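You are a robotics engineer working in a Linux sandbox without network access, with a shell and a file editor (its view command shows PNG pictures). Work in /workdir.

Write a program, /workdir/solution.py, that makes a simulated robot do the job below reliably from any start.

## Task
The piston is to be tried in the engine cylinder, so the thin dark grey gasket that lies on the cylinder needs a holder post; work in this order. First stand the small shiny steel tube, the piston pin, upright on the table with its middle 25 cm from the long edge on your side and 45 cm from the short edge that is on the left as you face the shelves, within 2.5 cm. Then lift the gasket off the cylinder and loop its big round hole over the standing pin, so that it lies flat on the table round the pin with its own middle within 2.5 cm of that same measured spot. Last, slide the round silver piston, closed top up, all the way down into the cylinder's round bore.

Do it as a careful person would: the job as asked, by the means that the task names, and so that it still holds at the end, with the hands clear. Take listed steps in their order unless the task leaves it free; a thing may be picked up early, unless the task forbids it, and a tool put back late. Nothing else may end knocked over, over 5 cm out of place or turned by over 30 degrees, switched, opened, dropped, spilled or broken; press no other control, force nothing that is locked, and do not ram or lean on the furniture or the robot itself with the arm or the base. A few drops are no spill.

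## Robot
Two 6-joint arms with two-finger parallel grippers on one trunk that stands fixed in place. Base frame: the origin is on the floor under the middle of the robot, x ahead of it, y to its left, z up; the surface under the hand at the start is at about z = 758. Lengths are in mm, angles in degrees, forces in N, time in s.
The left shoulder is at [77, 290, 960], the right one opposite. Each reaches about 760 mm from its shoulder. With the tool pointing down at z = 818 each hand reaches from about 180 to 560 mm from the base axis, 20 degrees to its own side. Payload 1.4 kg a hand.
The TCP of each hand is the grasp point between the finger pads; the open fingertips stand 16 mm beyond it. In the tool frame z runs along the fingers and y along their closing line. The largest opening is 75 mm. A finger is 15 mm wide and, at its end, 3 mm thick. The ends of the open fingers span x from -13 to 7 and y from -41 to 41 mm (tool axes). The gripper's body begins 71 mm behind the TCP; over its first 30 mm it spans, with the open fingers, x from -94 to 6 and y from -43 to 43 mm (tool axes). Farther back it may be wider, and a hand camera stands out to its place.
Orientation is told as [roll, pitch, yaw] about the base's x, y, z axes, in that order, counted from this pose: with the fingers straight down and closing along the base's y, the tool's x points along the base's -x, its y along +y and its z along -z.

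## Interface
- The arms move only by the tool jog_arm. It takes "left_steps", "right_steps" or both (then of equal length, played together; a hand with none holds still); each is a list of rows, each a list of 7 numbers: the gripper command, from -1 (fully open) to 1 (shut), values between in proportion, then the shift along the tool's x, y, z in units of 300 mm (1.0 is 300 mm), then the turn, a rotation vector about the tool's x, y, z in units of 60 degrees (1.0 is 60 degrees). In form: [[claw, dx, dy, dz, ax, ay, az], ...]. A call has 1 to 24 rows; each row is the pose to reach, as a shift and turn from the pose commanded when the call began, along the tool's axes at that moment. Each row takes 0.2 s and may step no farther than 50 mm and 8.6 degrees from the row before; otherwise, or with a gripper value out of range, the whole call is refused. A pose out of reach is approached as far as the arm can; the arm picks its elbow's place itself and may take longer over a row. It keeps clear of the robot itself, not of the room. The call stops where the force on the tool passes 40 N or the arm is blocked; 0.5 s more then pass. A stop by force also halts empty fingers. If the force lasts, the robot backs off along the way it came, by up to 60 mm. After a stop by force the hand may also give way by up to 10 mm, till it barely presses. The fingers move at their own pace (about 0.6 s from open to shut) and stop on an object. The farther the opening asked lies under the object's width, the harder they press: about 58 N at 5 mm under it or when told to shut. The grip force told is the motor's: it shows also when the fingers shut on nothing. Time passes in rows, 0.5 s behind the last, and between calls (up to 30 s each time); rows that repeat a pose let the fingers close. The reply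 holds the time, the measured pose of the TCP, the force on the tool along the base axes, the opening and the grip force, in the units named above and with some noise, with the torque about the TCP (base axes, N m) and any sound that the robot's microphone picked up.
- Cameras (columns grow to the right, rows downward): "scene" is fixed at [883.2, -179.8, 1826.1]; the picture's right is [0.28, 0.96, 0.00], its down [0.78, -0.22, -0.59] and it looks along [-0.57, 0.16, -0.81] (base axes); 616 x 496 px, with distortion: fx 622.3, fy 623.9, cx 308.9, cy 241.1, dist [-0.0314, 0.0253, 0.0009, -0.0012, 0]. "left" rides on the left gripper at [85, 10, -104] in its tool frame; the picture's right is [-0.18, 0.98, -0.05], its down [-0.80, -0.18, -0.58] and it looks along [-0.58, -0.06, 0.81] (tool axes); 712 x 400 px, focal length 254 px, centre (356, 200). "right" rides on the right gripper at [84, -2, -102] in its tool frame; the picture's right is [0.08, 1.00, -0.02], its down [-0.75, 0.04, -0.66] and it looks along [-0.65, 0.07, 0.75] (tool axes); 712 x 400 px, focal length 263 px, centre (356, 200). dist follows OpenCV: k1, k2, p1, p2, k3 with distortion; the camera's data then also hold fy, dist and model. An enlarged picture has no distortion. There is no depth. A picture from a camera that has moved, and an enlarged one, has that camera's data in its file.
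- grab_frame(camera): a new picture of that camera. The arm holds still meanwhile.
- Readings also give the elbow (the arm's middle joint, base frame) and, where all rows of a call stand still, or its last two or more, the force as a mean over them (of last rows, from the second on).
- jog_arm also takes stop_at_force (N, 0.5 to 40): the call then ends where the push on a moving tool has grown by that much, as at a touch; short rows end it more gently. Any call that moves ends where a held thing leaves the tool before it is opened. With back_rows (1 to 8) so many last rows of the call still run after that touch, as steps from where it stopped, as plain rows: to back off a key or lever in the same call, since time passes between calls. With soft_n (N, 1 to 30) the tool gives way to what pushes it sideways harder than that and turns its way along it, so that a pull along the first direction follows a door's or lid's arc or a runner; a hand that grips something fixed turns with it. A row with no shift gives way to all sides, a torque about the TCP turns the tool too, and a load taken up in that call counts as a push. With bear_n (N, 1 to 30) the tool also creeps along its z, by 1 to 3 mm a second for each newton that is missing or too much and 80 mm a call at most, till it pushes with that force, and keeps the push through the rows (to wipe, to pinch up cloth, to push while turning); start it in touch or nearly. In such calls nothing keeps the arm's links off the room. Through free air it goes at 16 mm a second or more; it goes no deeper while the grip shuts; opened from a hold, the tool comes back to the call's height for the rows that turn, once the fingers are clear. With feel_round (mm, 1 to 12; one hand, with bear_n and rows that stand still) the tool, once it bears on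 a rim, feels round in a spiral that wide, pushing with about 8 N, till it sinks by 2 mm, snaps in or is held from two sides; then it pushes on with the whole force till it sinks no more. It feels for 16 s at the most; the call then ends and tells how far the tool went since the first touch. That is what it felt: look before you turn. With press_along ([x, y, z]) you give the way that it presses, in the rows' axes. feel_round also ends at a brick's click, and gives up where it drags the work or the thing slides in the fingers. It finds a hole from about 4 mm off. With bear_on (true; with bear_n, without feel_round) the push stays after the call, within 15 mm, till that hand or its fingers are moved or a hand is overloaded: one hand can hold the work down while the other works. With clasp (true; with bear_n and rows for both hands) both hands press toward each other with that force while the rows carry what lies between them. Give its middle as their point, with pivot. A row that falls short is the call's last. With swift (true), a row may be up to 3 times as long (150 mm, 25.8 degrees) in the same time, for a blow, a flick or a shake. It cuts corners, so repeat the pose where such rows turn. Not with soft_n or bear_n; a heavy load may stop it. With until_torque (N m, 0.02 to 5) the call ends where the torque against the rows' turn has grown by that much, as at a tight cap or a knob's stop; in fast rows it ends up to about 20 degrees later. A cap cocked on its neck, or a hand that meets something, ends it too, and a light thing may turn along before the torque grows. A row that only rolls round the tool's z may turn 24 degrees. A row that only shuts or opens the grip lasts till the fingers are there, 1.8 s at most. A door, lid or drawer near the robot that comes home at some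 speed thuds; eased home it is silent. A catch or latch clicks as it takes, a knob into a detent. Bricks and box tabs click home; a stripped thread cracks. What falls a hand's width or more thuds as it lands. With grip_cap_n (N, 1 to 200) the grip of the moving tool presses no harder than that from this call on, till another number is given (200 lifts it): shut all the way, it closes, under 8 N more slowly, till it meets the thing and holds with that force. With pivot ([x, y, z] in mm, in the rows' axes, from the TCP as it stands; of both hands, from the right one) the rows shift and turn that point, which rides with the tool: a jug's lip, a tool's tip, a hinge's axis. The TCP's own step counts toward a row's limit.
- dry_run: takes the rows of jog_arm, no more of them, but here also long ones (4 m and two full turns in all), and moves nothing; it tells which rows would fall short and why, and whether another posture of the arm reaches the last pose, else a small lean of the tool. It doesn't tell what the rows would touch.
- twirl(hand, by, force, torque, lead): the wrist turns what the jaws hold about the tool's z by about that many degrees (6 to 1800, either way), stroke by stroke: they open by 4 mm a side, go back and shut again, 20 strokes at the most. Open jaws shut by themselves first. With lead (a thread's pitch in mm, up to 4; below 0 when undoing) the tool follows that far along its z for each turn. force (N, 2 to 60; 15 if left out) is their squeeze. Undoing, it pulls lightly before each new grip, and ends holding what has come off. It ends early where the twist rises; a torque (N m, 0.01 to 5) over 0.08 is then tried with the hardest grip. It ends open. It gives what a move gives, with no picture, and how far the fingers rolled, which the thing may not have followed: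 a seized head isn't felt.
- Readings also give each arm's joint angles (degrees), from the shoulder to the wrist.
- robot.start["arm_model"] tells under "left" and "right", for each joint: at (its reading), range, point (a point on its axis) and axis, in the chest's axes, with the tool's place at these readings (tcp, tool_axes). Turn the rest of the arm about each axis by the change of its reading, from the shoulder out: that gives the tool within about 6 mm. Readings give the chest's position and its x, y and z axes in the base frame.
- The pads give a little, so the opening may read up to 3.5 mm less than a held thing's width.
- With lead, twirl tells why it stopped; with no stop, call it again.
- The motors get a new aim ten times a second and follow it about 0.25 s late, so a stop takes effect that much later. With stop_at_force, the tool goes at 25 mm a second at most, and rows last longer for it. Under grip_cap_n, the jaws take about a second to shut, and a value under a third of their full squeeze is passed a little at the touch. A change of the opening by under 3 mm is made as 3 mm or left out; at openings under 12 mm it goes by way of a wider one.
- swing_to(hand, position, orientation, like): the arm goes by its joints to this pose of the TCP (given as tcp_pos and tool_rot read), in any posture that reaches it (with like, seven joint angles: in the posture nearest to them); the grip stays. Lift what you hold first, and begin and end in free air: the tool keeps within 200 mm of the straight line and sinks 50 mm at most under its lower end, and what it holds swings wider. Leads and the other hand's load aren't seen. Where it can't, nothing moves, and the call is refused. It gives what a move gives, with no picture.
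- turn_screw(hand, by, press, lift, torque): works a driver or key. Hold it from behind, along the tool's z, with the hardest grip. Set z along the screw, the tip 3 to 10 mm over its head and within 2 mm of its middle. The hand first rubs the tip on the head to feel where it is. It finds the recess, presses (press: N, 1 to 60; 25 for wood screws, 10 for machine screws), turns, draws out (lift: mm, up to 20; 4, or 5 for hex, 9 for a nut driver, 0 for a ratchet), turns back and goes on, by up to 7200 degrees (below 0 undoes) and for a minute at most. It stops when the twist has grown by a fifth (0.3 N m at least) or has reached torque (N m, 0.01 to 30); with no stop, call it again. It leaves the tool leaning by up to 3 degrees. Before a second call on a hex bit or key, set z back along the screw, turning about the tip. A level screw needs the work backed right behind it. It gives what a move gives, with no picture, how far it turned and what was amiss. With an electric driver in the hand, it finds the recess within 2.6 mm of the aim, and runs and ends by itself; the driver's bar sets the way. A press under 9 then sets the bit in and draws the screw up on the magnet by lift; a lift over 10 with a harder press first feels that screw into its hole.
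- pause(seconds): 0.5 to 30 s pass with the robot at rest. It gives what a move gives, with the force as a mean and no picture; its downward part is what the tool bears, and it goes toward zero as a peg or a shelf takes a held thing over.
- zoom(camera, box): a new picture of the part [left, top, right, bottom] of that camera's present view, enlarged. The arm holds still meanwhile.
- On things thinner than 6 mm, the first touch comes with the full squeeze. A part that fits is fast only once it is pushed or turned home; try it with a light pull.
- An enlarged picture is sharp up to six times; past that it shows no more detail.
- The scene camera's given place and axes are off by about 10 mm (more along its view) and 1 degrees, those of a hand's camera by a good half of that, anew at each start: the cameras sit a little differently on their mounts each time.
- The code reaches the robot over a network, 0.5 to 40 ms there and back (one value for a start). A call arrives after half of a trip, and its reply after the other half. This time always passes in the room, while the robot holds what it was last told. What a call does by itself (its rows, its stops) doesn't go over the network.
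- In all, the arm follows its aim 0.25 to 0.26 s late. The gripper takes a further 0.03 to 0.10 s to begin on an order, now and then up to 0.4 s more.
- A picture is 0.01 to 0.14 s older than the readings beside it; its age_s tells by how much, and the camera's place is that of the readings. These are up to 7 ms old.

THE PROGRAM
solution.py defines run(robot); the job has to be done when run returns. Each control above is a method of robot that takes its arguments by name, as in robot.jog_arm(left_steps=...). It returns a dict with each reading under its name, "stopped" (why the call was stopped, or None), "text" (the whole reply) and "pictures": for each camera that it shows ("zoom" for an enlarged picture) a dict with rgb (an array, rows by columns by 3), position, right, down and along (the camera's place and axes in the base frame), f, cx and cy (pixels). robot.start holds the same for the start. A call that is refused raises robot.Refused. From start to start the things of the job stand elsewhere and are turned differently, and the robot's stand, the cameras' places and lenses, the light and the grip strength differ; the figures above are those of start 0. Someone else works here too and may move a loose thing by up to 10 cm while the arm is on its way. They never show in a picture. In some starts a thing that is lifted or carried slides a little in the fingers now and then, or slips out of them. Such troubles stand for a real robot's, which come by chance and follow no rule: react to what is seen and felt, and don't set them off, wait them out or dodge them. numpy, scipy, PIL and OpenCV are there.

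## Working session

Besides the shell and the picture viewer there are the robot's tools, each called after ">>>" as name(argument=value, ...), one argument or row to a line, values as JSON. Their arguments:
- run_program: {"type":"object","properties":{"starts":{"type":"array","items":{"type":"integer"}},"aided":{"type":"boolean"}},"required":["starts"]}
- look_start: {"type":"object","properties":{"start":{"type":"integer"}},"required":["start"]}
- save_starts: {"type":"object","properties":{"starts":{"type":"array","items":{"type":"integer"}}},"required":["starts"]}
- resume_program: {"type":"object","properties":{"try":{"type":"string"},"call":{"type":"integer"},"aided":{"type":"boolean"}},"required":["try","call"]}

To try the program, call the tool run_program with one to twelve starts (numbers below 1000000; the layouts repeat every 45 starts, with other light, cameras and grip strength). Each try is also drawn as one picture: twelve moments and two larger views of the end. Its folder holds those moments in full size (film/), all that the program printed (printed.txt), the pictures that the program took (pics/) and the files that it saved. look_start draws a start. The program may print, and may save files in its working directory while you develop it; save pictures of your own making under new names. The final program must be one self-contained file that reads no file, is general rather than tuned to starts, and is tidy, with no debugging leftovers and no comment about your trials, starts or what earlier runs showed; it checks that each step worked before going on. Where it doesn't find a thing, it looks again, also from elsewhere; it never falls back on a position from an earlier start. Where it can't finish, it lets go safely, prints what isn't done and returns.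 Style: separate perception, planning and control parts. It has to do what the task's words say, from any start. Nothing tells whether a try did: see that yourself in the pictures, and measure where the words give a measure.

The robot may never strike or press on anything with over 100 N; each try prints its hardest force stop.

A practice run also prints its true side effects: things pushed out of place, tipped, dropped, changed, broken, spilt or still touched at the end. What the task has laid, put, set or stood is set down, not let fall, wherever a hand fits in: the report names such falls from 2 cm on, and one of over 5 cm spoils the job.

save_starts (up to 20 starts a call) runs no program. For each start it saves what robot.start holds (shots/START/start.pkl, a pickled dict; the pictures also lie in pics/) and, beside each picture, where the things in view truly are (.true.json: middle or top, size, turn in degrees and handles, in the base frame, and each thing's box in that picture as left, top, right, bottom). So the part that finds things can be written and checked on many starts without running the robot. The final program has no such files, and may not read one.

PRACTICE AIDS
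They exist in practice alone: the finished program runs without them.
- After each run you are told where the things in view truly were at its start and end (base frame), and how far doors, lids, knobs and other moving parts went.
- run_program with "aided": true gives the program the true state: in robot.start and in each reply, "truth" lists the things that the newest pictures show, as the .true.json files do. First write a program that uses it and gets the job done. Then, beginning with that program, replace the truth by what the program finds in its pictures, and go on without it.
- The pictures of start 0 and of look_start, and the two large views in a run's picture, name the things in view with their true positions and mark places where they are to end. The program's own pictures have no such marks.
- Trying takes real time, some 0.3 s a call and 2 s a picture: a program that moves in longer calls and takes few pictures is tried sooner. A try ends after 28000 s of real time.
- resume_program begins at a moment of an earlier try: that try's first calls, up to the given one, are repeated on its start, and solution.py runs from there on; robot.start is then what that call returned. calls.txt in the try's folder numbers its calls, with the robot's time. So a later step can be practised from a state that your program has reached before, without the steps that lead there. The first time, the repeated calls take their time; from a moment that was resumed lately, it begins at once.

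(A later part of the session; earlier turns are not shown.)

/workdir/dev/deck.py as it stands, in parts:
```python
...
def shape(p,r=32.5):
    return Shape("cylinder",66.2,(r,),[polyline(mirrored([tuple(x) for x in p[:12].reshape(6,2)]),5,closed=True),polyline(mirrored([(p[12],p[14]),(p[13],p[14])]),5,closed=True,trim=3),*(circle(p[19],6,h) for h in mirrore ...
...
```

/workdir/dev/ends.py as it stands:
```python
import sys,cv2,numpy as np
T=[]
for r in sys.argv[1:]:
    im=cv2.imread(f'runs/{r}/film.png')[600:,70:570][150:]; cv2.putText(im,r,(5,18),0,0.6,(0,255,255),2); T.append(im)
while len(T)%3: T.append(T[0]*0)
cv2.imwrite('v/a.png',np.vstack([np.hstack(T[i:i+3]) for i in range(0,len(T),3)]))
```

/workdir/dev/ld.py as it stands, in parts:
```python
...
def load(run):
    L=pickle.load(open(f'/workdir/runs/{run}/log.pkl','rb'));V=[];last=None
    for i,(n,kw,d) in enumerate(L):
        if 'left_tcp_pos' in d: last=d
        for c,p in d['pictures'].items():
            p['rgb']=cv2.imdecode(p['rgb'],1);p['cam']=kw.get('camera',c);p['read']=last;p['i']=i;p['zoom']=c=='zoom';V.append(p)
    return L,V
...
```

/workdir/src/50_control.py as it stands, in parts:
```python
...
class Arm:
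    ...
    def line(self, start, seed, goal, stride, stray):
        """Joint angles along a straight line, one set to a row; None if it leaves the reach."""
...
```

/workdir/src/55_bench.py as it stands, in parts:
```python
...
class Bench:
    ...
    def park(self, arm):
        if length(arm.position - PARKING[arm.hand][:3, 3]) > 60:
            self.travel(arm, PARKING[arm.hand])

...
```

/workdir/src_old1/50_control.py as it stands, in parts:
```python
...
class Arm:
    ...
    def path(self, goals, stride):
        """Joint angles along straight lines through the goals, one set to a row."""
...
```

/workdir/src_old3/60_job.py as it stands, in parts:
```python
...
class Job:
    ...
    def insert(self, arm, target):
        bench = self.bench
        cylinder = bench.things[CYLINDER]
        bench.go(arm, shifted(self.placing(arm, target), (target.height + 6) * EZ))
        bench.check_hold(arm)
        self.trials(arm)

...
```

View /workdir/v/a.png

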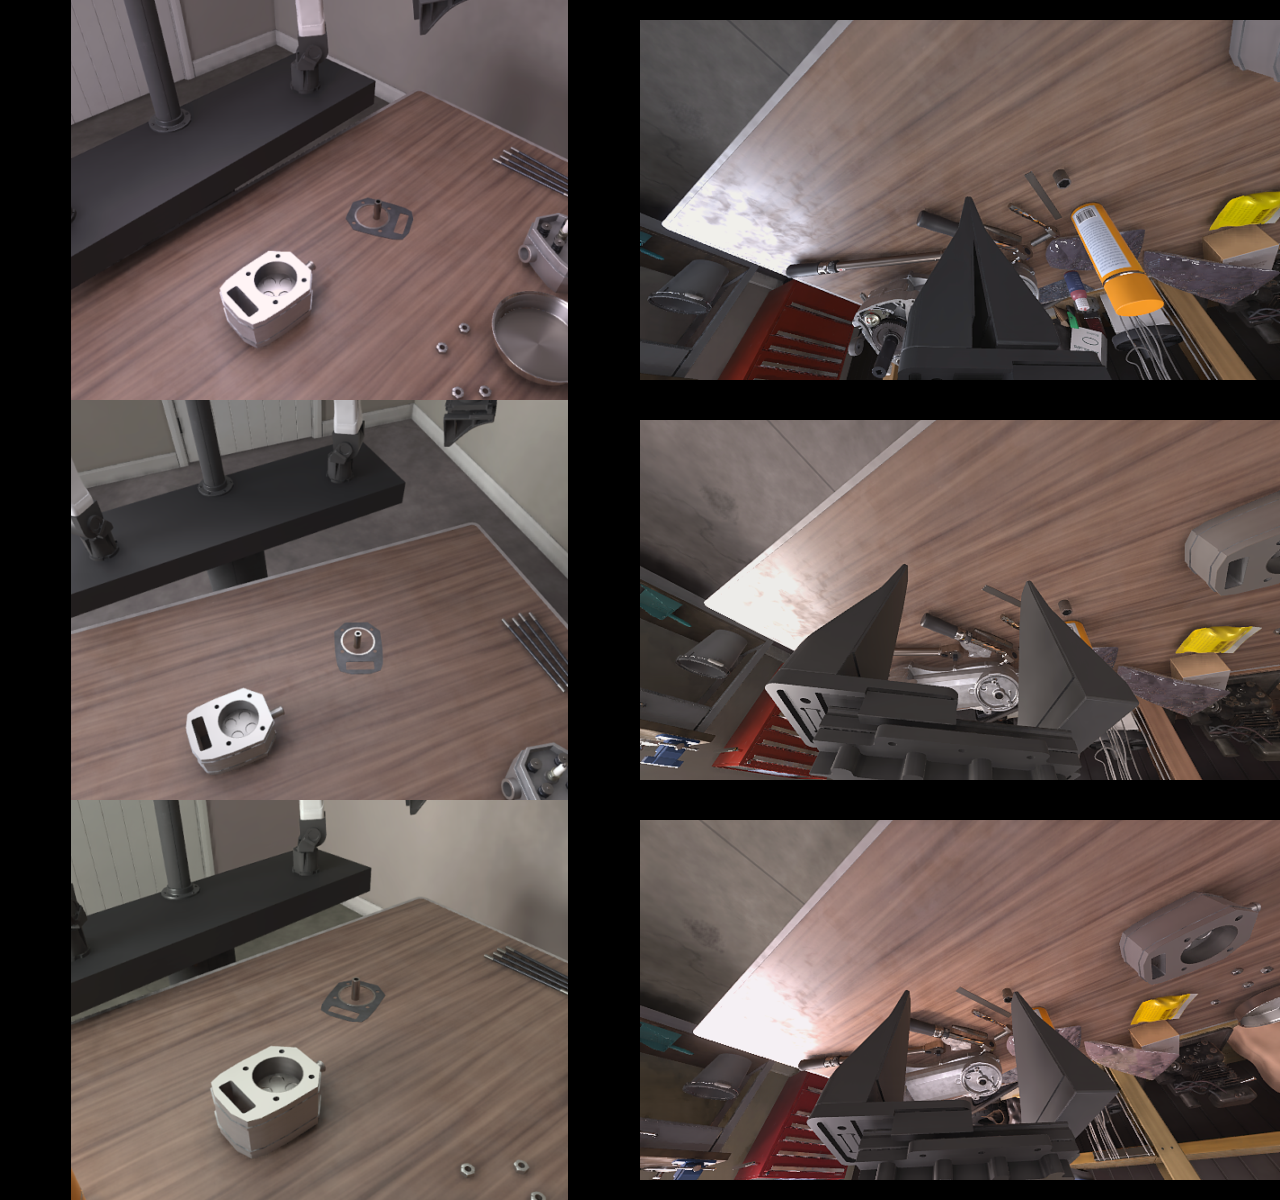

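```bash
cd /workdir && python3 - <<'E'
import cv2,numpy as np,json
out=[]
for s,(tx,ty,tz,yaw) in {88:(580,-299,751,-93),123:(638,-364,753,-96),266:(599,-402,765,-96)}.items():
    c=json.load(open(f'runs/069_start{s}/pics/000_scene.json'))
    full=cv2.imread(f'runs/069_start{s}/pics/000_scene.png'); im=cv2.imread(f'runs/069_start{s}/film.png')[600:,71:568]
    im=cv2.resize(im,full.shape[1::-1],interpolation=cv2.INTER_CUBIC)
    a=np.radians(yaw); R=np.array([[np.cos(a),-np.sin(a)],[np.sin(a),np.cos(a)]]); corner=np.array([tx,ty])+R@[-905,-455]
    u,v=np.meshgrid(np.arange(-60,560,1.),np.arange(-60,360,1.))
    P=np.dstack([corner+np.dstack([u,v])@R.T,0*u+tz]).reshape(-1,3)
    M=np.array([c['right'],c['down'],c['along']]); K=np.array([[c['f'],0,c['cx']],[0,c.get('fy',c['f']),c['cy']],[0,0,1]])
    px=cv2.projectPoints((P-c['position'])@M.T,np.zeros(3),np.zeros(3),K,np.array(c.get('dist',[0.]*5),float))[0].reshape(*u.shape,2).astype(np.float32)
    r=cv2.remap(im,px[...,0],px[...,1],cv2.INTER_CUBIC); r=(255*(r/255)**.7).astype(np.uint8); o=r.copy()
    for g in range(-50,560,50):
        cv2.line(o,(g+60,0),(g+60,999),(0,255,0)); cv2.line(o,(0,g+60),(999,g+60),(0,255,0))
    r=cv2.addWeighted(r,.75,o,.25,0)
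    for g in range(0,560,50): cv2.putText(r,str(g),(g+61,415),0,.35,(0,255,255)); cv2.putText(r,str(g),(1,g+59),0,.35,(0,255,255))
    cv2.putText(r,str(s),(200,200),0,.8,(0,255,255),2); out.append(r)
cv2.imwrite('v/a.png',np.vstack(out))
E
```

```text
(no output)
```

View /workdir/v/a.png

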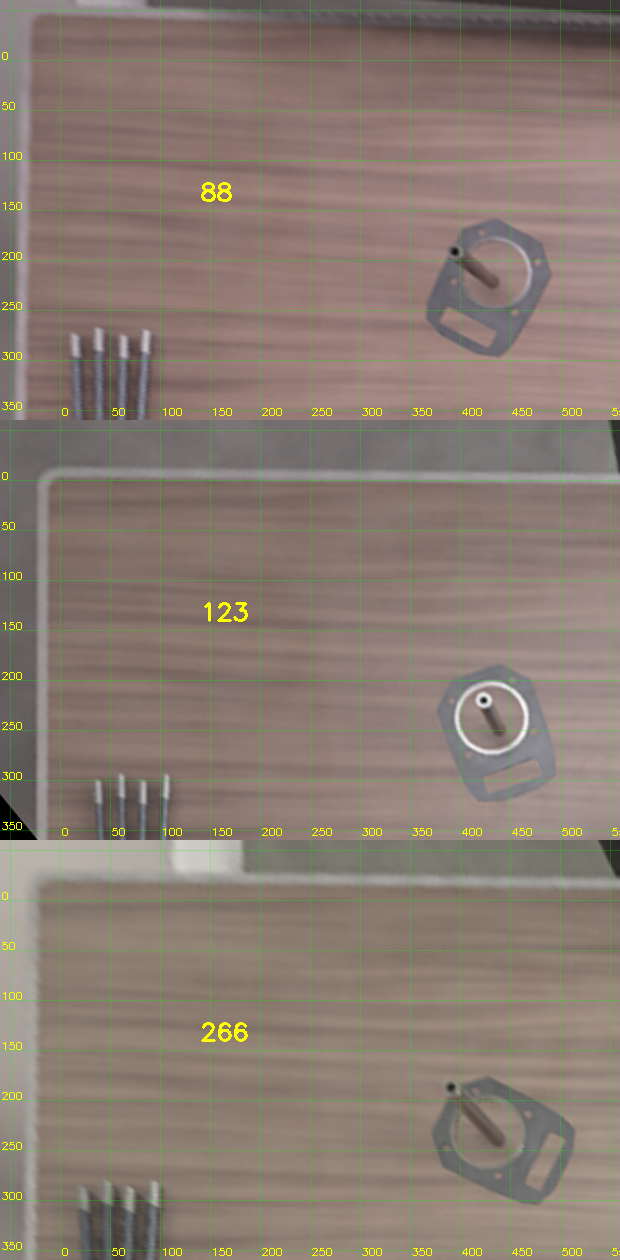

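```bash
cd /workdir && cat > dev/scenemeas.py <<'E'
import cv2,numpy as np,json
D={88:dict(t=(580,-299,751,-93),pin=(602,96,797),pis=(289,-114,793),cyl=(403,-109,823)),
123:dict(t=(638,-364,753,-96),pin=(736,63,799),pis=(396,-23,795),cyl=(566,-174,827)),
266:dict(t=(599,-402,765,-96),pin=(764,-98,809),pis=(376,-236,807),cyl=(567,-216,840))}
def setup(s):
    c=json.load(open(f'runs/069_start{s}/pics/000_scene.json')); d=D[s]; tx,ty,tz,yaw=d['t']
    a=np.radians(yaw); R=np.array([[np.cos(a),-np.sin(a)],[np.sin(a),np.cos(a)]]); corner=np.array([tx,ty])+R@[-905,-455]
    M=np.array([c['right'],c['down'],c['along']]); K=np.array([[c['f'],0,c['cx']],[0,c.get('fy',c['f']),c['cy']],[0,0,1]])
    proj=lambda P,e=np.zeros(6): cv2.projectPoints((np.array(P,float).reshape(-1,3)-c['position'])@M.T,np.radians(e[:3]),e[3:]*1.,K,np.array(c.get('dist',[0.]*5),float))[0].reshape(-1,2)
    P=[d['pin'],d['pis'],np.r_[d['cyl'][:2]+R@[-4,0],d['cyl'][2]],np.r_[corner,tz],np.r_[corner+R@[450,250],tz]]
    return proj,np.array(P,float),R
if __name__=='__main__':
    rows=[]
    for s in D:
        proj,P,R=setup(s)
        full=cv2.imread(f'runs/069_start{s}/pics/000_scene.png'); end=cv2.resize(cv2.imread(f'runs/069_start{s}/film.png')[600:,71:568],full.shape[1::-1],interpolation=cv2.INTER_CUBIC); row=[]
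        for i,p in enumerate(P):
            u,v=np.meshgrid(*[np.arange(-100,100,2/3)]*2)
            px=proj(np.dstack([p[:2]+np.dstack([u,v])@R.T,0*u+p[2]])).reshape(*u.shape,2).astype(np.float32)
            r=cv2.remap(end if i>2 else full,px[...,0],px[...,1],cv2.INTER_CUBIC); r=(255*(r/255)**.8).astype(np.uint8); r[0]=r[:,0]=0
            cv2.drawMarker(r,(150,150),(0,255,0),0,8); row.append(r)
        rows.append(np.hstack(row))
    cv2.imwrite('v/a.png',np.vstack(rows))
E
python3 dev/scenemeas.py
```

```text
(no output)
```

View /workdir/v/a.png

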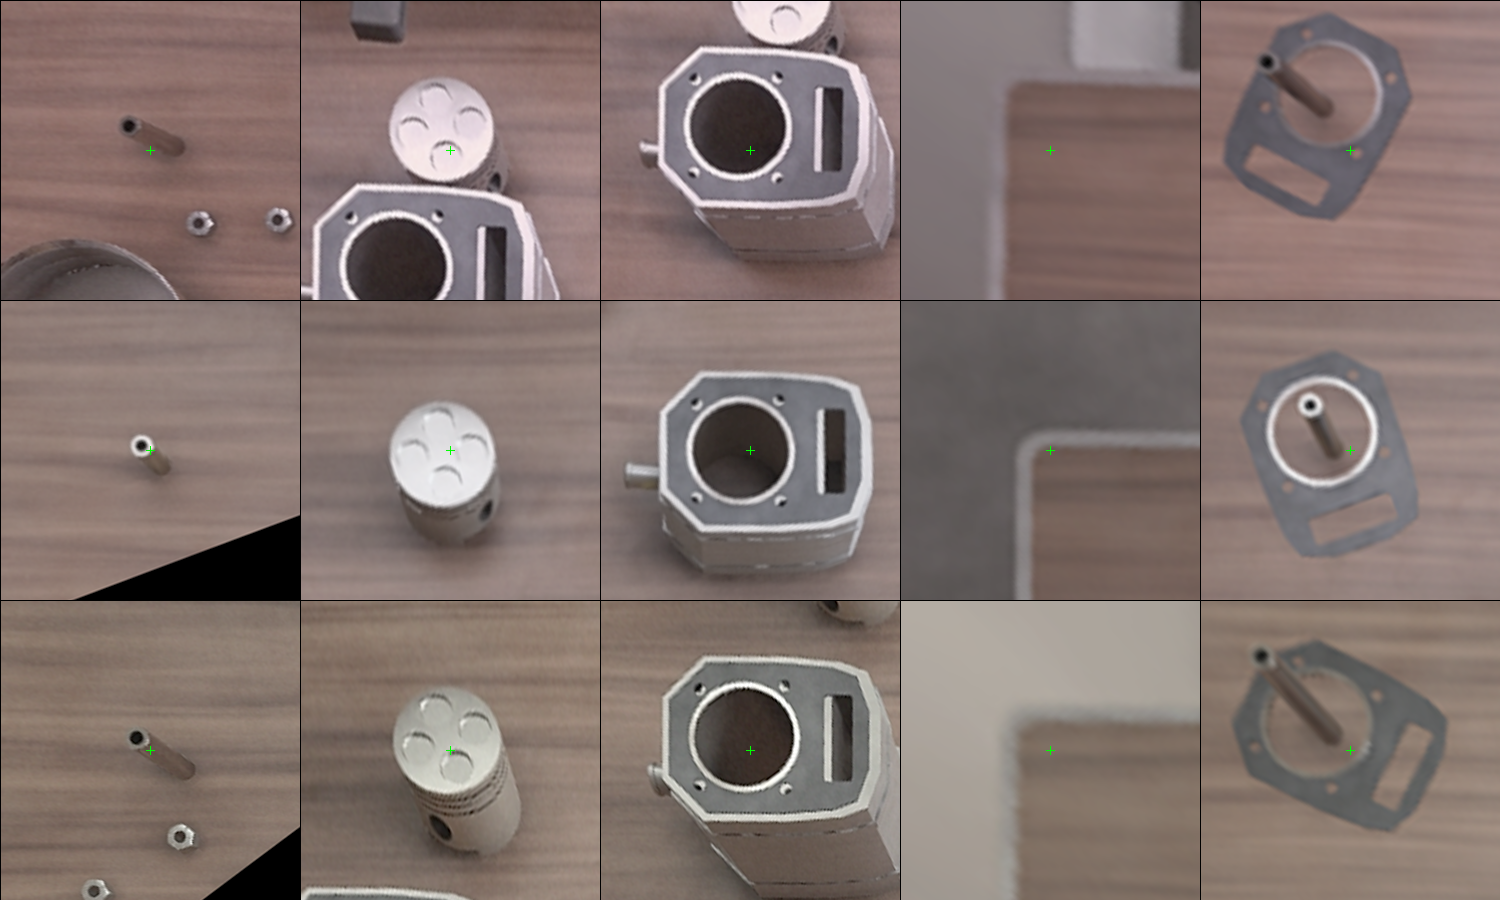

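```bash
cd /workdir && python3 - <<'E'
import sys; sys.path.insert(0,'dev')
from scenemeas import *
from scipy.optimize import least_squares
# picked in the patches: pin top, piston top, bore, corner | end: pin foot, gasket middle
pick={88:[(129,126),(442,129),(738,126),(995,71),(1323,107),(1314,119)],
123:[(141,445),(443,453),(741,449),(1015,431),(1333,450),(1330,455)],
266:[(136,738),(446,737),(745,735),(1004,707),(1332,734),(1340,737)]}
for r,(s,pk) in enumerate(pick.items()):
    proj,P,R=setup(s); P=np.vstack([P,P[-1]])
    off=(np.array(pk)-[(150+300*min(i,4),150+300*r) for i in range(6)])*2/3
    px=proj(P+np.c_[off@R.T,np.zeros(6)])
    f=least_squares(lambda e:np.r_[((proj(P[:4],e)-px[:4])/[[.7],[.7],[.7],[2]]).ravel(),e/[1,1,1,10,10,20]],np.zeros(6))
    res=[least_squares(lambda d:(proj(P[i]+np.r_[d,0],f.x)-px[i]).ravel(),[0,0]).x for i in (4,5)]
    print(s,'fit px',np.abs(proj(P[:4],f.x)-px[:4]).max().round(1),'pin off',np.hypot(*res[0]).round(),'gasket off',np.hypot(*res[1]).round())
E
cmp solution.py final_v3.py && echo same; python3 dev/ends.py 069_start{82,83,84,87,89,265,215,146,147}
```

```text
88 fit px 2.4 pin off 8.0 gasket off 10.0
123 fit px 3.0 pin off 5.0 gasket off 8.0
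266 fit px 0.6 pin off 3.0 gasket off 7.0
same
```

View /workdir/v/a.png

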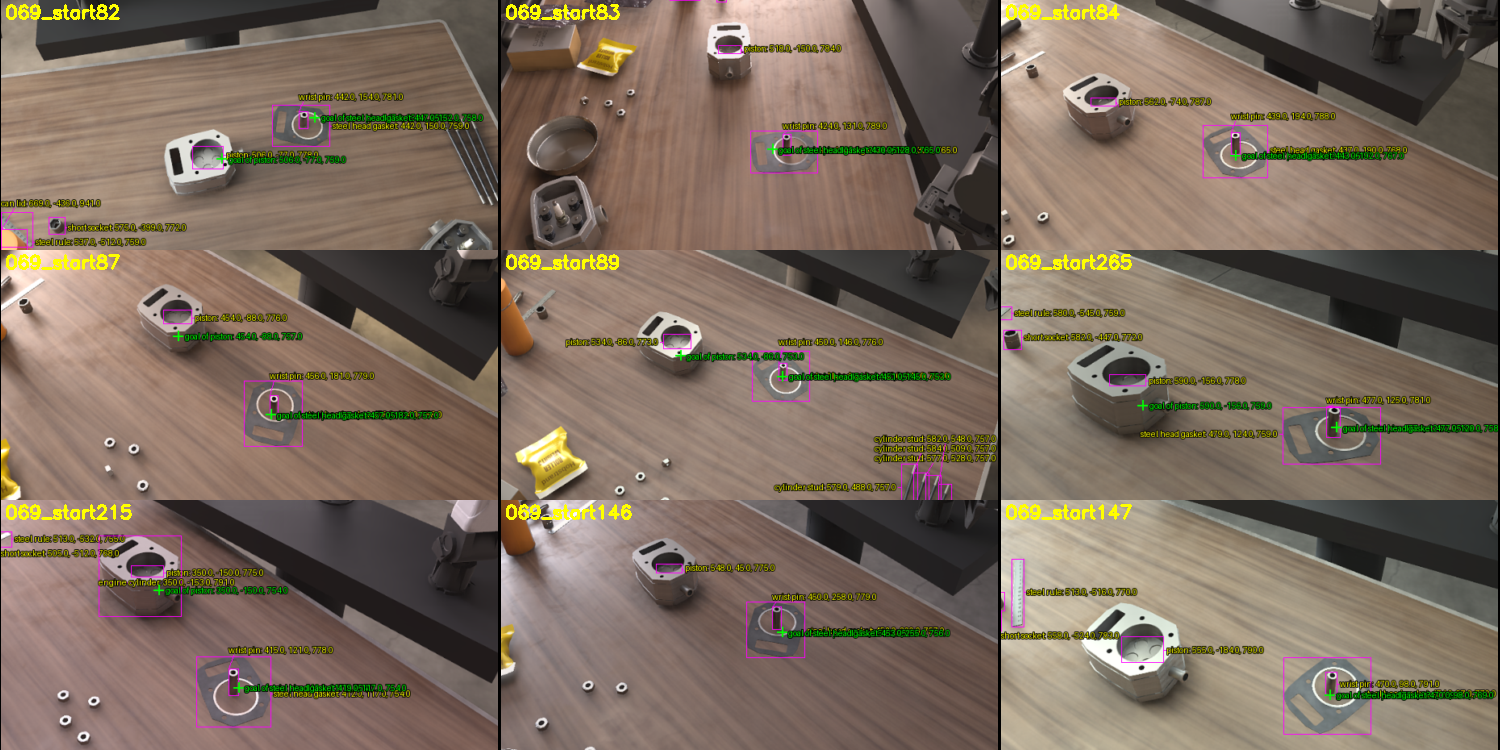

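>>> run_program(
  starts=[181,182,184,185,188,150,154,156,157,159,162,164],
)

```text
start 181: the program ran to its end; ended at 429 s after 193 calls; force stops 0; side effects: none; picture: runs/070_start181/film.png
truly, at the start (base frame, mm): wrist pin middle [534.0, 172.0, 790.0], turned 7.0 degrees; folding table top top [652.0, -284.0, 767.0], turned -89.0 degrees; steel head gasket middle [414.0, -117.0, 839.0], turned -89.0 degrees; piston middle [221.0, -44.0, 787.0], turned 81.0 degrees; cylinder bore top [414.0, -102.0, 767.0], turned -101.0 degrees; engine cylinder middle [414.0, -105.0, 802.0], turned -89.0 degrees; cylinder stud middle [587.0, 508.0, 771.0], turned -86.0 degrees; cylinder stud middle [587.0, 546.0, 771.0], turned -90.0 degrees; cylinder stud middle [593.0, 526.0, 771.0], turned -88.0 degrees; cylinder stud middle [593.0, 565.0, 771.0], turned -92.0 degrees
truly, at the end (base frame, mm): wrist pin middle [439.0, 173.0, 790.0], turned 4.0 degrees; folding table top top [652.0, -284.0, 767.0], turned -89.0 degrees; steel head gasket middle [437.0, 169.0, 767.0], turned -108.0 degrees; piston middle [414.0, -101.0, 787.0], turned 71.0 degrees; cylinder bore top [414.0, -101.0, 767.0], turned -104.0 degrees; steel rule middle [584.0, -489.0, 768.0], turned -163.0 degrees; small torque wrench setting grip middle [548.0, -672.0, 783.0], turned to 0.0 degrees (shut 0.0, open 270.0); short socket middle [598.0, -431.0, 781.0], turned -135.0 degrees
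truly, parts that move: small torque wrench setting grip turns from 0 (shut) to 270 (open) degrees: 0 at the start, 0 to 0 on the way, 0 at the end
The job is done.

start 182: the program ran to its end; ended at 628 s after 276 calls; force stops 0; side effects: none; picture: runs/070_start182/film.png
truly, at the start (base frame, mm): wrist pin middle [601.0, 271.0, 789.0], turned -133.0 degrees; folding table top top [640.0, -211.0, 767.0], turned -87.0 degrees; steel head gasket middle [495.0, -17.0, 835.0], turned -87.0 degrees; piston middle [270.0, 47.0, 786.0], turned 162.0 degrees; cylinder bore top [494.0, -2.0, 768.0], turned -99.0 degrees; engine cylinder middle [495.0, -5.0, 801.0], turned -87.0 degrees; short socket middle [578.0, -335.0, 781.0], turned -113.0 degrees; cylinder stud middle [543.0, 576.0, 771.0], turned -84.0 degrees; cylinder stud middle [541.0, 615.0, 771.0], turned -88.0 degrees; cylinder stud middle [548.0, 597.0, 771.0], turned -86.0 degrees; can lid middle [686.0, -333.0, 950.0], turned -12.0 degrees; cylinder stud middle [546.0, 636.0, 771.0], turned -90.0 degrees; parts cleaner can middle [686.0, -333.0, 857.0], turned -12.0 degrees
truly, at the end (base frame, mm): 
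Setback: the piston has slid in the fingers.
The job is done.

start 184: the program ran to its end; ended at 596 s after 261 calls; force stops 0; side effects: none; picture: runs/070_start184/film.png
truly, at the start (base frame, mm): wrist pin middle [728.0, 71.0, 777.0], turned 168.0 degrees; steel head gasket middle [570.0, -163.0, 828.0], turned -96.0 degrees; piston middle [408.0, -41.0, 775.0], turned 124.0 degrees; cylinder bore top [572.0, -148.0, 754.0], turned -108.0 degrees; engine cylinder middle [572.0, -152.0, 790.0], turned -96.0 degrees; cylinder stud middle [641.0, 454.0, 758.0], turned -93.0 degrees; short socket middle [564.0, -416.0, 768.0], turned -86.0 degrees; cylinder stud middle [645.0, 494.0, 758.0], turned -97.0 degrees; cylinder stud middle [649.0, 474.0, 758.0], turned -95.0 degrees; cylinder stud middle [653.0, 512.0, 758.0], turned -99.0 degrees
truly, at the end (base frame, mm): wrist pin middle [455.0, 140.0, 777.0], turned 163.0 degrees; folding table top top [610.0, -339.0, 754.0], turned -96.0 degrees; steel head gasket middle [455.0, 138.0, 755.0], turned -67.0 degrees; piston middle [568.0, -151.0, 775.0], turned 101.0 degrees; cylinder bore top [568.0, -151.0, 754.0], turned -108.0 degrees; steel rule middle [536.0, -515.0, 755.0], turned 176.0 degrees; small torque wrench setting grip middle [459.0, -711.0, 771.0], turned to 0.0 degrees (shut 0.0, open 270.0); can lid middle [636.0, -467.0, 936.0], turned -21.0 degrees; short socket middle [564.0, -416.0, 768.0], turned -86.0 degrees; small ratchet middle [575.0, -560.0, 764.0], turned -167.0 degrees; parts cleaner can middle [636.0, -467.0, 844.0], turned -21.0 degrees
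truly, parts that move: small torque wrench setting grip turns from 0 (shut) to 270 (open) degrees: 0 at the start, 0 to 0 on the way, 0 at the end
Setback: the piston has slid in the fingers.
The job is done.

start 185: the program ran to its end; ended at 443 s after 198 calls; force stops 0; side effects: none; picture: runs/070_start185/film.png
truly, at the start (base frame, mm): 
truly, at the end (base frame, mm): wrist pin middle [449.0, 188.0, 786.0], turned -88.0 degrees; folding table top top [665.0, -264.0, 761.0], turned -89.0 degrees; steel head gasket middle [452.0, 188.0, 762.0], turned -62.0 degrees; piston middle [604.0, -81.0, 781.0], turned 39.0 degrees; small torque wrench setting grip middle [567.0, -654.0, 778.0], turned to 0.0 degrees (shut 0.0, open 270.0)
truly, parts that move: small torque wrench setting grip turns from 0 (shut) to 270 (open) degrees: 0 at the start, 0 to 0 on the way, 0 at the end
The job is done.

start 188: the program ran to its end; ended at 553 s after 244 calls; force stops 0; side effects: none; picture: runs/070_start188/film.png
truly, at the start (base frame, mm): wrist pin middle [670.0, 195.0, 785.0], turned 144.0 degrees; folding table top top [676.0, -278.0, 763.0], turned -90.0 degrees; steel head gasket middle [639.0, -108.0, 832.0], turned -90.0 degrees; piston middle [435.0, -16.0, 782.0], turned 121.0 degrees; cylinder bore top [639.0, -93.0, 763.0], turned -102.0 degrees; engine cylinder middle [639.0, -96.0, 797.0], turned -90.0 degrees; cylinder stud middle [623.0, 513.0, 767.0], turned -87.0 degrees; cylinder stud middle [623.0, 552.0, 767.0], turned -91.0 degrees; cylinder stud middle [629.0, 534.0, 767.0], turned -89.0 degrees; cylinder stud middle [630.0, 573.0, 767.0], turned -93.0 degrees
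truly, at the end (base frame, mm): wrist pin middle [472.0, 179.0, 785.0], turned 137.0 degrees; folding table top top [676.0, -278.0, 763.0], turned -90.0 degrees; steel head gasket middle [478.0, 181.0, 764.0], turned -84.0 degrees; piston middle [637.0, -96.0, 782.0], turned 105.0 degrees; cylinder bore top [637.0, -96.0, 763.0], turned -106.0 degrees
truly, parts that move: small torque wrench setting grip turns from 0 (shut) to 270 (open) degrees: 0 at the start, 0 to 0 on the way, 0 at the end
Setback: the piston is not where it was.
The job is done.

start 150: the program ran to its end; ended at 444 s after 200 calls; force stops 0; side effects: none; picture: runs/070_start150/film.png
truly, at the start (base frame, mm): wrist pin middle [466.0, -24.0, 784.0], turned -144.0 degrees; folding table top top [603.0, -370.0, 759.0], turned -95.0 degrees; steel head gasket middle [429.0, -184.0, 830.0], turned -95.0 degrees; piston middle [226.0, -102.0, 779.0], turned 104.0 degrees; cylinder bore top [431.0, -169.0, 759.0], turned -107.0 degrees; engine cylinder middle [430.0, -173.0, 794.0], turned -95.0 degrees; short socket middle [511.0, -484.0, 773.0], turned -133.0 degrees; can lid middle [632.0, -497.0, 942.0], turned -20.0 degrees; parts cleaner can middle [632.0, -497.0, 849.0], turned -20.0 degrees; steel rule middle [512.0, -559.0, 760.0], turned -162.0 degrees
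truly, at the end (base frame, mm): wrist pin middle [436.0, 104.0, 784.0], turned -134.0 degrees; folding table top top [603.0, -370.0, 759.0], turned -95.0 degrees; steel head gasket middle [439.0, 106.0, 760.0], turned -3.0 degrees; piston middle [432.0, -168.0, 779.0], turned 92.0 degrees; cylinder bore top [432.0, -168.0, 760.0], turned -112.0 degrees; short socket middle [511.0, -484.0, 773.0], turned -133.0 degrees; steel rule middle [512.0, -559.0, 760.0], turned -162.0 degrees; engine cylinder middle [431.0, -172.0, 794.0], turned -100.0 degrees; small torque wrench setting grip middle [462.0, -746.0, 776.0], turned to 0.0 degrees (shut 0.0, open 270.0); small ratchet middle [574.0, -592.0, 769.0], turned -166.0 degrees; parts cleaner can middle [632.0, -497.0, 849.0], turned -20.0 degrees
truly, parts that move: small torque wrench setting grip turns from 0 (shut) to 270 (open) degrees: 0 at the start, 0 to 0 on the way, 0 at the end
The job is done.

start 154: the program ran to its end; ended at 449 s after 201 calls; force stops 0; side effects: none; picture: runs/070_start154/film.png
truly, at the start (base frame, mm): wrist pin middle [536.0, 105.0, 777.0], turned 0.0 degrees; folding table top top [679.0, -257.0, 755.0], turned -90.0 degrees; steel head gasket middle [544.0, -31.0, 822.0], turned -90.0 degrees; piston middle [252.0, 2.0, 774.0], turned 25.0 degrees; engine cylinder middle [543.0, -18.0, 789.0], turned -90.0 degrees
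truly, at the end (base frame, mm): wrist pin middle [472.0, 202.0, 777.0], turned 10.0 degrees; folding table top top [679.0, -257.0, 755.0], turned -90.0 degrees; steel head gasket middle [471.0, 198.0, 756.0], turned -103.0 degrees; piston middle [542.0, -13.0, 774.0], turned 100.0 degrees
truly, parts that move: small torque wrench setting grip turns from 0 (shut) to 270 (open) degrees: 0 at the start, 0 to 0 on the way, 0 at the end
The job is done.

start 156: the program ran to its end; ended at 547 s after 241 calls; force stops 0; side effects: none; picture: runs/070_start156/film.png
truly, at the start (base frame, mm): 
truly, at the end (base frame, mm): 
Setback: the piston is not where it was.
The job is done.

start 157: the program ran to its end; ended at 622 s after 285 calls; force stops 0; side effects: none; picture: runs/070_start157/film.png
truly, at the start (base frame, mm): wrist pin middle [699.0, 123.0, 789.0], turned 2.0 degrees; folding table top top [616.0, -312.0, 765.0], turned -91.0 degrees; steel head gasket middle [523.0, -140.0, 836.0], turned -91.0 degrees; piston middle [413.0, -17.0, 785.0], turned 18.0 degrees; cylinder bore top [524.0, -124.0, 766.0], turned -103.0 degrees; engine cylinder middle [524.0, -128.0, 800.0], turned -91.0 degrees; cylinder stud middle [576.0, 481.0, 769.0], turned -88.0 degrees; cylinder stud middle [577.0, 520.0, 769.0], turned -92.0 degrees; cylinder stud middle [583.0, 500.0, 769.0], turned -90.0 degrees; cylinder stud middle [584.0, 540.0, 769.0], turned -94.0 degrees; short socket middle [561.0, -445.0, 779.0], turned -134.0 degrees
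truly, at the end (base frame, mm): wrist pin middle [420.0, 153.0, 789.0], turned -5.0 degrees; folding table top top [616.0, -312.0, 765.0], turned -91.0 degrees; steel head gasket middle [424.0, 148.0, 766.0], turned -19.0 degrees; piston middle [520.0, -124.0, 785.0], turned 96.0 degrees; cylinder bore top [520.0, -124.0, 766.0], turned -100.0 degrees; steel rule middle [526.0, -485.0, 766.0], turned 172.0 degrees; short socket middle [561.0, -445.0, 779.0], turned -134.0 degrees; small torque wrench setting grip middle [499.0, -696.0, 782.0], turned to 0.0 degrees (shut 0.0, open 270.0); can lid middle [653.0, -437.0, 948.0], turned -16.0 degrees; cylinder stud middle [576.0, 481.0, 769.0], turned -88.0 degrees; cylinder stud middle [577.0, 520.0, 769.0], turned -92.0 degrees; cylinder stud middle [583.0, 500.0, 769.0], turned -90.0 degrees; cylinder stud middle [584.0, 540.0, 769.0], turned -94.0 degrees; small ratchet middle [601.0, -535.0, 775.0], turned -162.0 degrees
truly, parts that move: small torque wrench setting grip turns from 0 (shut) to 270 (open) degrees: 0 at the start, 0 to 0 on the way, 0 at the end
Setback: the piston is not where it was.
The job is done.

start 159: the program ran to its end; ended at 551 s after 253 calls; force stops 0; side effects: none; picture: runs/070_start159/film.png
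truly, at the start (base frame, mm): wrist pin middle [556.0, -6.0, 779.0], turned -77.0 degrees; folding table top top [744.0, -298.0, 756.0], turned -84.0 degrees; steel head gasket middle [627.0, -140.0, 827.0], turned -84.0 degrees; piston middle [308.0, -152.0, 776.0], turned -110.0 degrees; engine cylinder middle [626.0, -128.0, 791.0], turned -84.0 degrees
truly, at the end (base frame, mm): wrist pin middle [497.0, 136.0, 779.0], turned -66.0 degrees; folding table top top [744.0, -298.0, 756.0], turned -84.0 degrees; steel head gasket middle [497.0, 133.0, 756.0], turned -70.0 degrees; piston middle [623.0, -126.0, 776.0], turned -147.0 degrees
Setback: the piston is not where it was.
The job is done.

start 162: the program ran to its end; ended at 436 s after 193 calls; force stops 0; side effects: none; picture: runs/070_start162/film.png
truly, at the start (base frame, mm): wrist pin middle [433.0, 128.0, 777.0], turned 147.0 degrees; folding table top top [824.0, -6.0, 756.0], turned -48.0 degrees; steel head gasket middle [523.0, -49.0, 824.0], turned -48.0 degrees; piston middle [481.0, -226.0, 775.0], turned 34.0 degrees; cylinder bore top [513.0, -38.0, 756.0], turned -60.0 degrees; spark plug middle [405.0, 463.0, 830.0], turned -19.0 degrees; cylinder head middle [420.0, 458.0, 789.0], turned -19.0 degrees; cylinder stud middle [248.0, 542.0, 760.0], turned -45.0 degrees; cylinder stud middle [239.0, 560.0, 760.0], turned -47.0 degrees; cylinder stud middle [222.0, 570.0, 760.0], turned -49.0 degrees; cylinder stud middle [214.0, 588.0, 760.0], turned -51.0 degrees; engine cylinder middle [515.0, -41.0, 790.0], turned -48.0 degrees; lube dish middle [477.0, 731.0, 778.0], turned -88.0 degrees; nut dish middle [664.0, 410.0, 777.0], turned -87.0 degrees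; head nut middle [611.0, 303.0, 760.0], turned 18.0 degrees; head nut middle [574.0, 241.0, 760.0], turned 36.0 degrees
truly, at the end (base frame, mm): wrist pin middle [360.0, 193.0, 777.0], turned 153.0 degrees; folding table top top [824.0, -6.0, 756.0], turned -48.0 degrees; steel head gasket middle [359.0, 199.0, 757.0], turned 71.0 degrees; piston middle [512.0, -38.0, 775.0], turned 56.0 degrees; spark plug middle [405.0, 463.0, 830.0], turned -19.0 degrees; cylinder stud middle [248.0, 542.0, 760.0], turned -45.0 degrees; cylinder stud middle [239.0, 560.0, 760.0], turned -47.0 degrees; cylinder stud middle [222.0, 570.0, 760.0], turned -49.0 degrees; cylinder stud middle [214.0, 588.0, 760.0], turned -51.0 degrees; cylinder head middle [420.0, 458.0, 789.0], turned -19.0 degrees
The job is done.

start 164: the program ran to its end; ended at 479 s after 202 calls; force stops 0; side effects: none; picture: runs/070_start164/film.png
truly, at the start (base frame, mm): wrist pin middle [736.0, 45.0, 774.0], turned -173.0 degrees; folding table top top [646.0, -376.0, 752.0], turned -95.0 degrees; steel head gasket middle [602.0, -201.0, 820.0], turned -95.0 degrees; piston middle [429.0, -69.0, 771.0], turned -116.0 degrees; cylinder bore top [604.0, -187.0, 753.0], turned -107.0 degrees; engine cylinder middle [603.0, -190.0, 786.0], turned -95.0 degrees; cylinder stud middle [657.0, 458.0, 756.0], turned -96.0 degrees; cylinder stud middle [654.0, 419.0, 756.0], turned -92.0 degrees; cylinder stud middle [665.0, 476.0, 756.0], turned -98.0 degrees; cylinder stud middle [661.0, 436.0, 756.0], turned -94.0 degrees; short socket middle [589.0, -479.0, 766.0], turned -71.0 degrees
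truly, at the end (base frame, mm): wrist pin middle [479.0, 98.0, 774.0], turned -173.0 degrees; folding table top top [646.0, -376.0, 752.0], turned -95.0 degrees; steel head gasket middle [483.0, 94.0, 753.0], turned -52.0 degrees; piston middle [600.0, -188.0, 771.0], turned -157.0 degrees; cylinder bore top [600.0, -188.0, 753.0], turned -105.0 degrees; short socket middle [589.0, -479.0, 766.0], turned -71.0 degrees; steel rule middle [569.0, -576.0, 753.0], turned -162.0 degrees
truly, parts that move: small torque wrench setting grip turns from 0 (shut) to 270 (open) degrees: 0 at the start, 0 to 0 on the way, 0 at the end
The job is done.
```

```bash
cd /workdir && python3 - <<'E'
import numpy as np,pickle,glob
D={181:((652,-284,-89),(439,173),(437,169),(414,-101,787),(414,-105),787),
184:((610,-339,-96),(455,140),(455,138),(568,-151,775),(572,-152),775),
185:((665,-264,-89),(449,188),(452,188),(604,-81,781),(607,-84),781),
188:((676,-278,-90),(472,179),(478,181),(637,-96,782),(639,-96),782),
150:((603,-370,-95),(436,104),(439,106),(432,-168,779),(430,-173),779),
154:((679,-257,-90),(472,202),(471,198),(542,-13,774),(543,-18),774),
157:((616,-312,-91),(420,153),(424,148),(520,-124,785),(524,-128),785),
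159:((744,-298,-84),(497,136),(497,133),(623,-126,776),(626,-128),776),
162:((824,-6,-48),(360,193),(359,199),(512,-38,775),(515,-41),775),
164:((646,-376,-95),(479,98),(483,94),(600,-188,771),(603,-190),771)}
for s,(t,p,g,k,c,z) in D.items():
    a=np.radians(t[2]); R=np.array([[np.cos(a),-np.sin(a)],[np.sin(a),np.cos(a)]]); goal=t[:2]+R@[-455,-205]
    print(s,'pin off',round(np.hypot(*(p-goal))),'gasket off',round(np.hypot(*(g-goal))),'piston from start bore',round(np.hypot(*(k[:2]-(c+R@[-4,0])))),'dz',k[2]-z)
for lay in (21,5):
  T={}
  for n in (lay,lay+45,lay+90):
    for f in glob.glob(f'runs/*_start{n}/log.pkl')[:1]:
        for c,k,d in pickle.load(open(f,'rb'))[:45]:
            for t in d.get('truth',[]): T.setdefault(t['name'],t)
  print(lay,{k:(T[k].get('centre') or T[k]['top'],T[k]['yaw']) for k in ('wrist pin','piston','engine cylinder','folding table top') if k in T})
E
```

```text
181 pin off 6 gasket off 3 piston from start bore 0 dz 0
184 pin off 5 gasket off 3 piston from start bore 5 dz 0
185 pin off 3 gasket off 1 piston from start bore 3 dz 0
188 pin off 2 gasket off 8 piston from start bore 4 dz 0
150 pin off 4 gasket off 5 piston from start bore 2 dz 0
154 pin off 4 gasket off 3 piston from start bore 1 dz 0
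157 pin off 7 gasket off 5 piston from start bore 4 dz 0
159 pin off 5 gasket off 4 piston from start bore 3 dz 0
162 pin off 7 gasket off 9 piston from start bore 0 dz 0
164 pin off 4 gasket off 2 piston from start bore 4 dz 0
21 {'wrist pin': ([326.0, 125.0, 780.0], 162.0), 'piston': ([230.0, -26.0, 776.0], -120.0), 'engine cylinder': ([373.0, -91.0, 790.0], -85.0), 'folding table top': ([635.0, -251.0, 757.0], -85.0)}
5 {'wrist pin': ([633.0, 35.0, 786.0], -96.0), 'piston': ([433.0, -142.0, 781.0], 64.0), 'engine cylinder': ([607.0, -84.0, 796.0], -89.0), 'folding table top': ([665.0, -264.0, 761.0], -89.0)}
```

```bash
cd /workdir && python3 - <<'E'
s=open('dev/scenemeas.py').read()
i,j=s.index('D={88'),s.index('def setup')
s=s[:i]+'''D={182:dict(t=(640,-211,767,-87),pin=(601,271,811),pis=(270,47,805),cyl=(495,-5,835)),
156:dict(t=(635,-251,757,-85),pin=(326,125,803),pis=(230,-26,795),cyl=(373,-91,824))}
'''+s[j:].replace('069_','070_')
open('dev/scenemeas2.py','w').write(s)
E
python3 dev/ends.py 070_start182 070_start156 && cp v/a.png v/b.png && python3 dev/scenemeas2.py && python3 -c "
import cv2,numpy as np
cv2.imwrite('v/a.png',np.vstack([cv2.imread('v/a.png'),cv2.imread('v/b.png')]))"
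```

```text
(no output)
```

View /workdir/v/a.png

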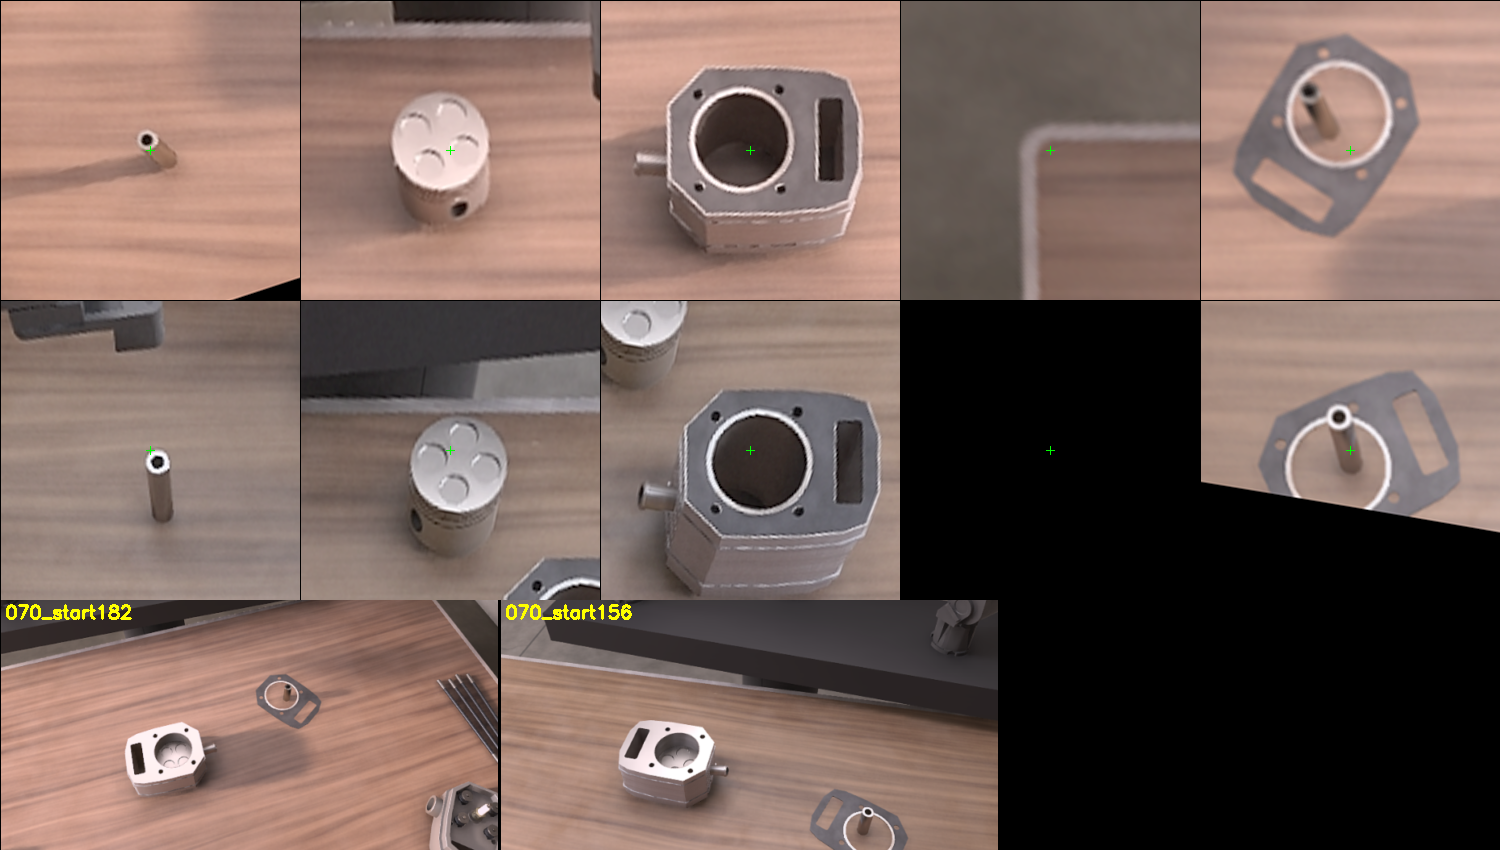

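```bash
cd /workdir && python3 - <<'E'
import sys; sys.path.insert(0,'dev')
from scenemeas2 import *
from scipy.optimize import least_squares
pick={182:[(147,140),(441,141),(742,139),(1020,124),(1327,130),(1324,137)],
156:[(158,462),(459,463),(759,461),(1050,450),(1351,465),(1360,459)]}
for r,(s,pk) in enumerate(pick.items()):
    proj,P,R=setup(s); P=np.vstack([P,P[-1]]); n=4-r
    off=(np.array(pk)-[(150+300*min(i,4),150+300*r) for i in range(6)])*2/3
    px=proj(P+np.c_[off@R.T,np.zeros(6)])
    f=least_squares(lambda e:np.r_[((proj(P[:n],e)-px[:n])/np.array([[.7],[.7],[.7],[2]])[:n]).ravel(),e/[1,1,1,10,10,20]],np.zeros(6))
    res=[least_squares(lambda d:(proj(P[i]+np.r_[d,0],f.x)-px[i]).ravel(),[0,0]).x for i in (4,5)]
    print(s,'pin off',np.hypot(*res[0]).round(),'gasket off',np.hypot(*res[1]).round())
E
cmp solution.py final_v3.py && echo same; grep -c "dbg\|DBG\|truth\|open(\|pickle\|imwrite" solution.py; cat runs/069_*/printed.txt runs/070_*/printed.txt | sort | uniq -c
```

```text
182 pin off 12.0 gasket off 12.0
156 pin off 5.0 gasket off 3.0
same
0
      2 Setback: the piston has slid in the fingers.
      6 Setback: the piston is not where it was.
     24 The job is done.
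```

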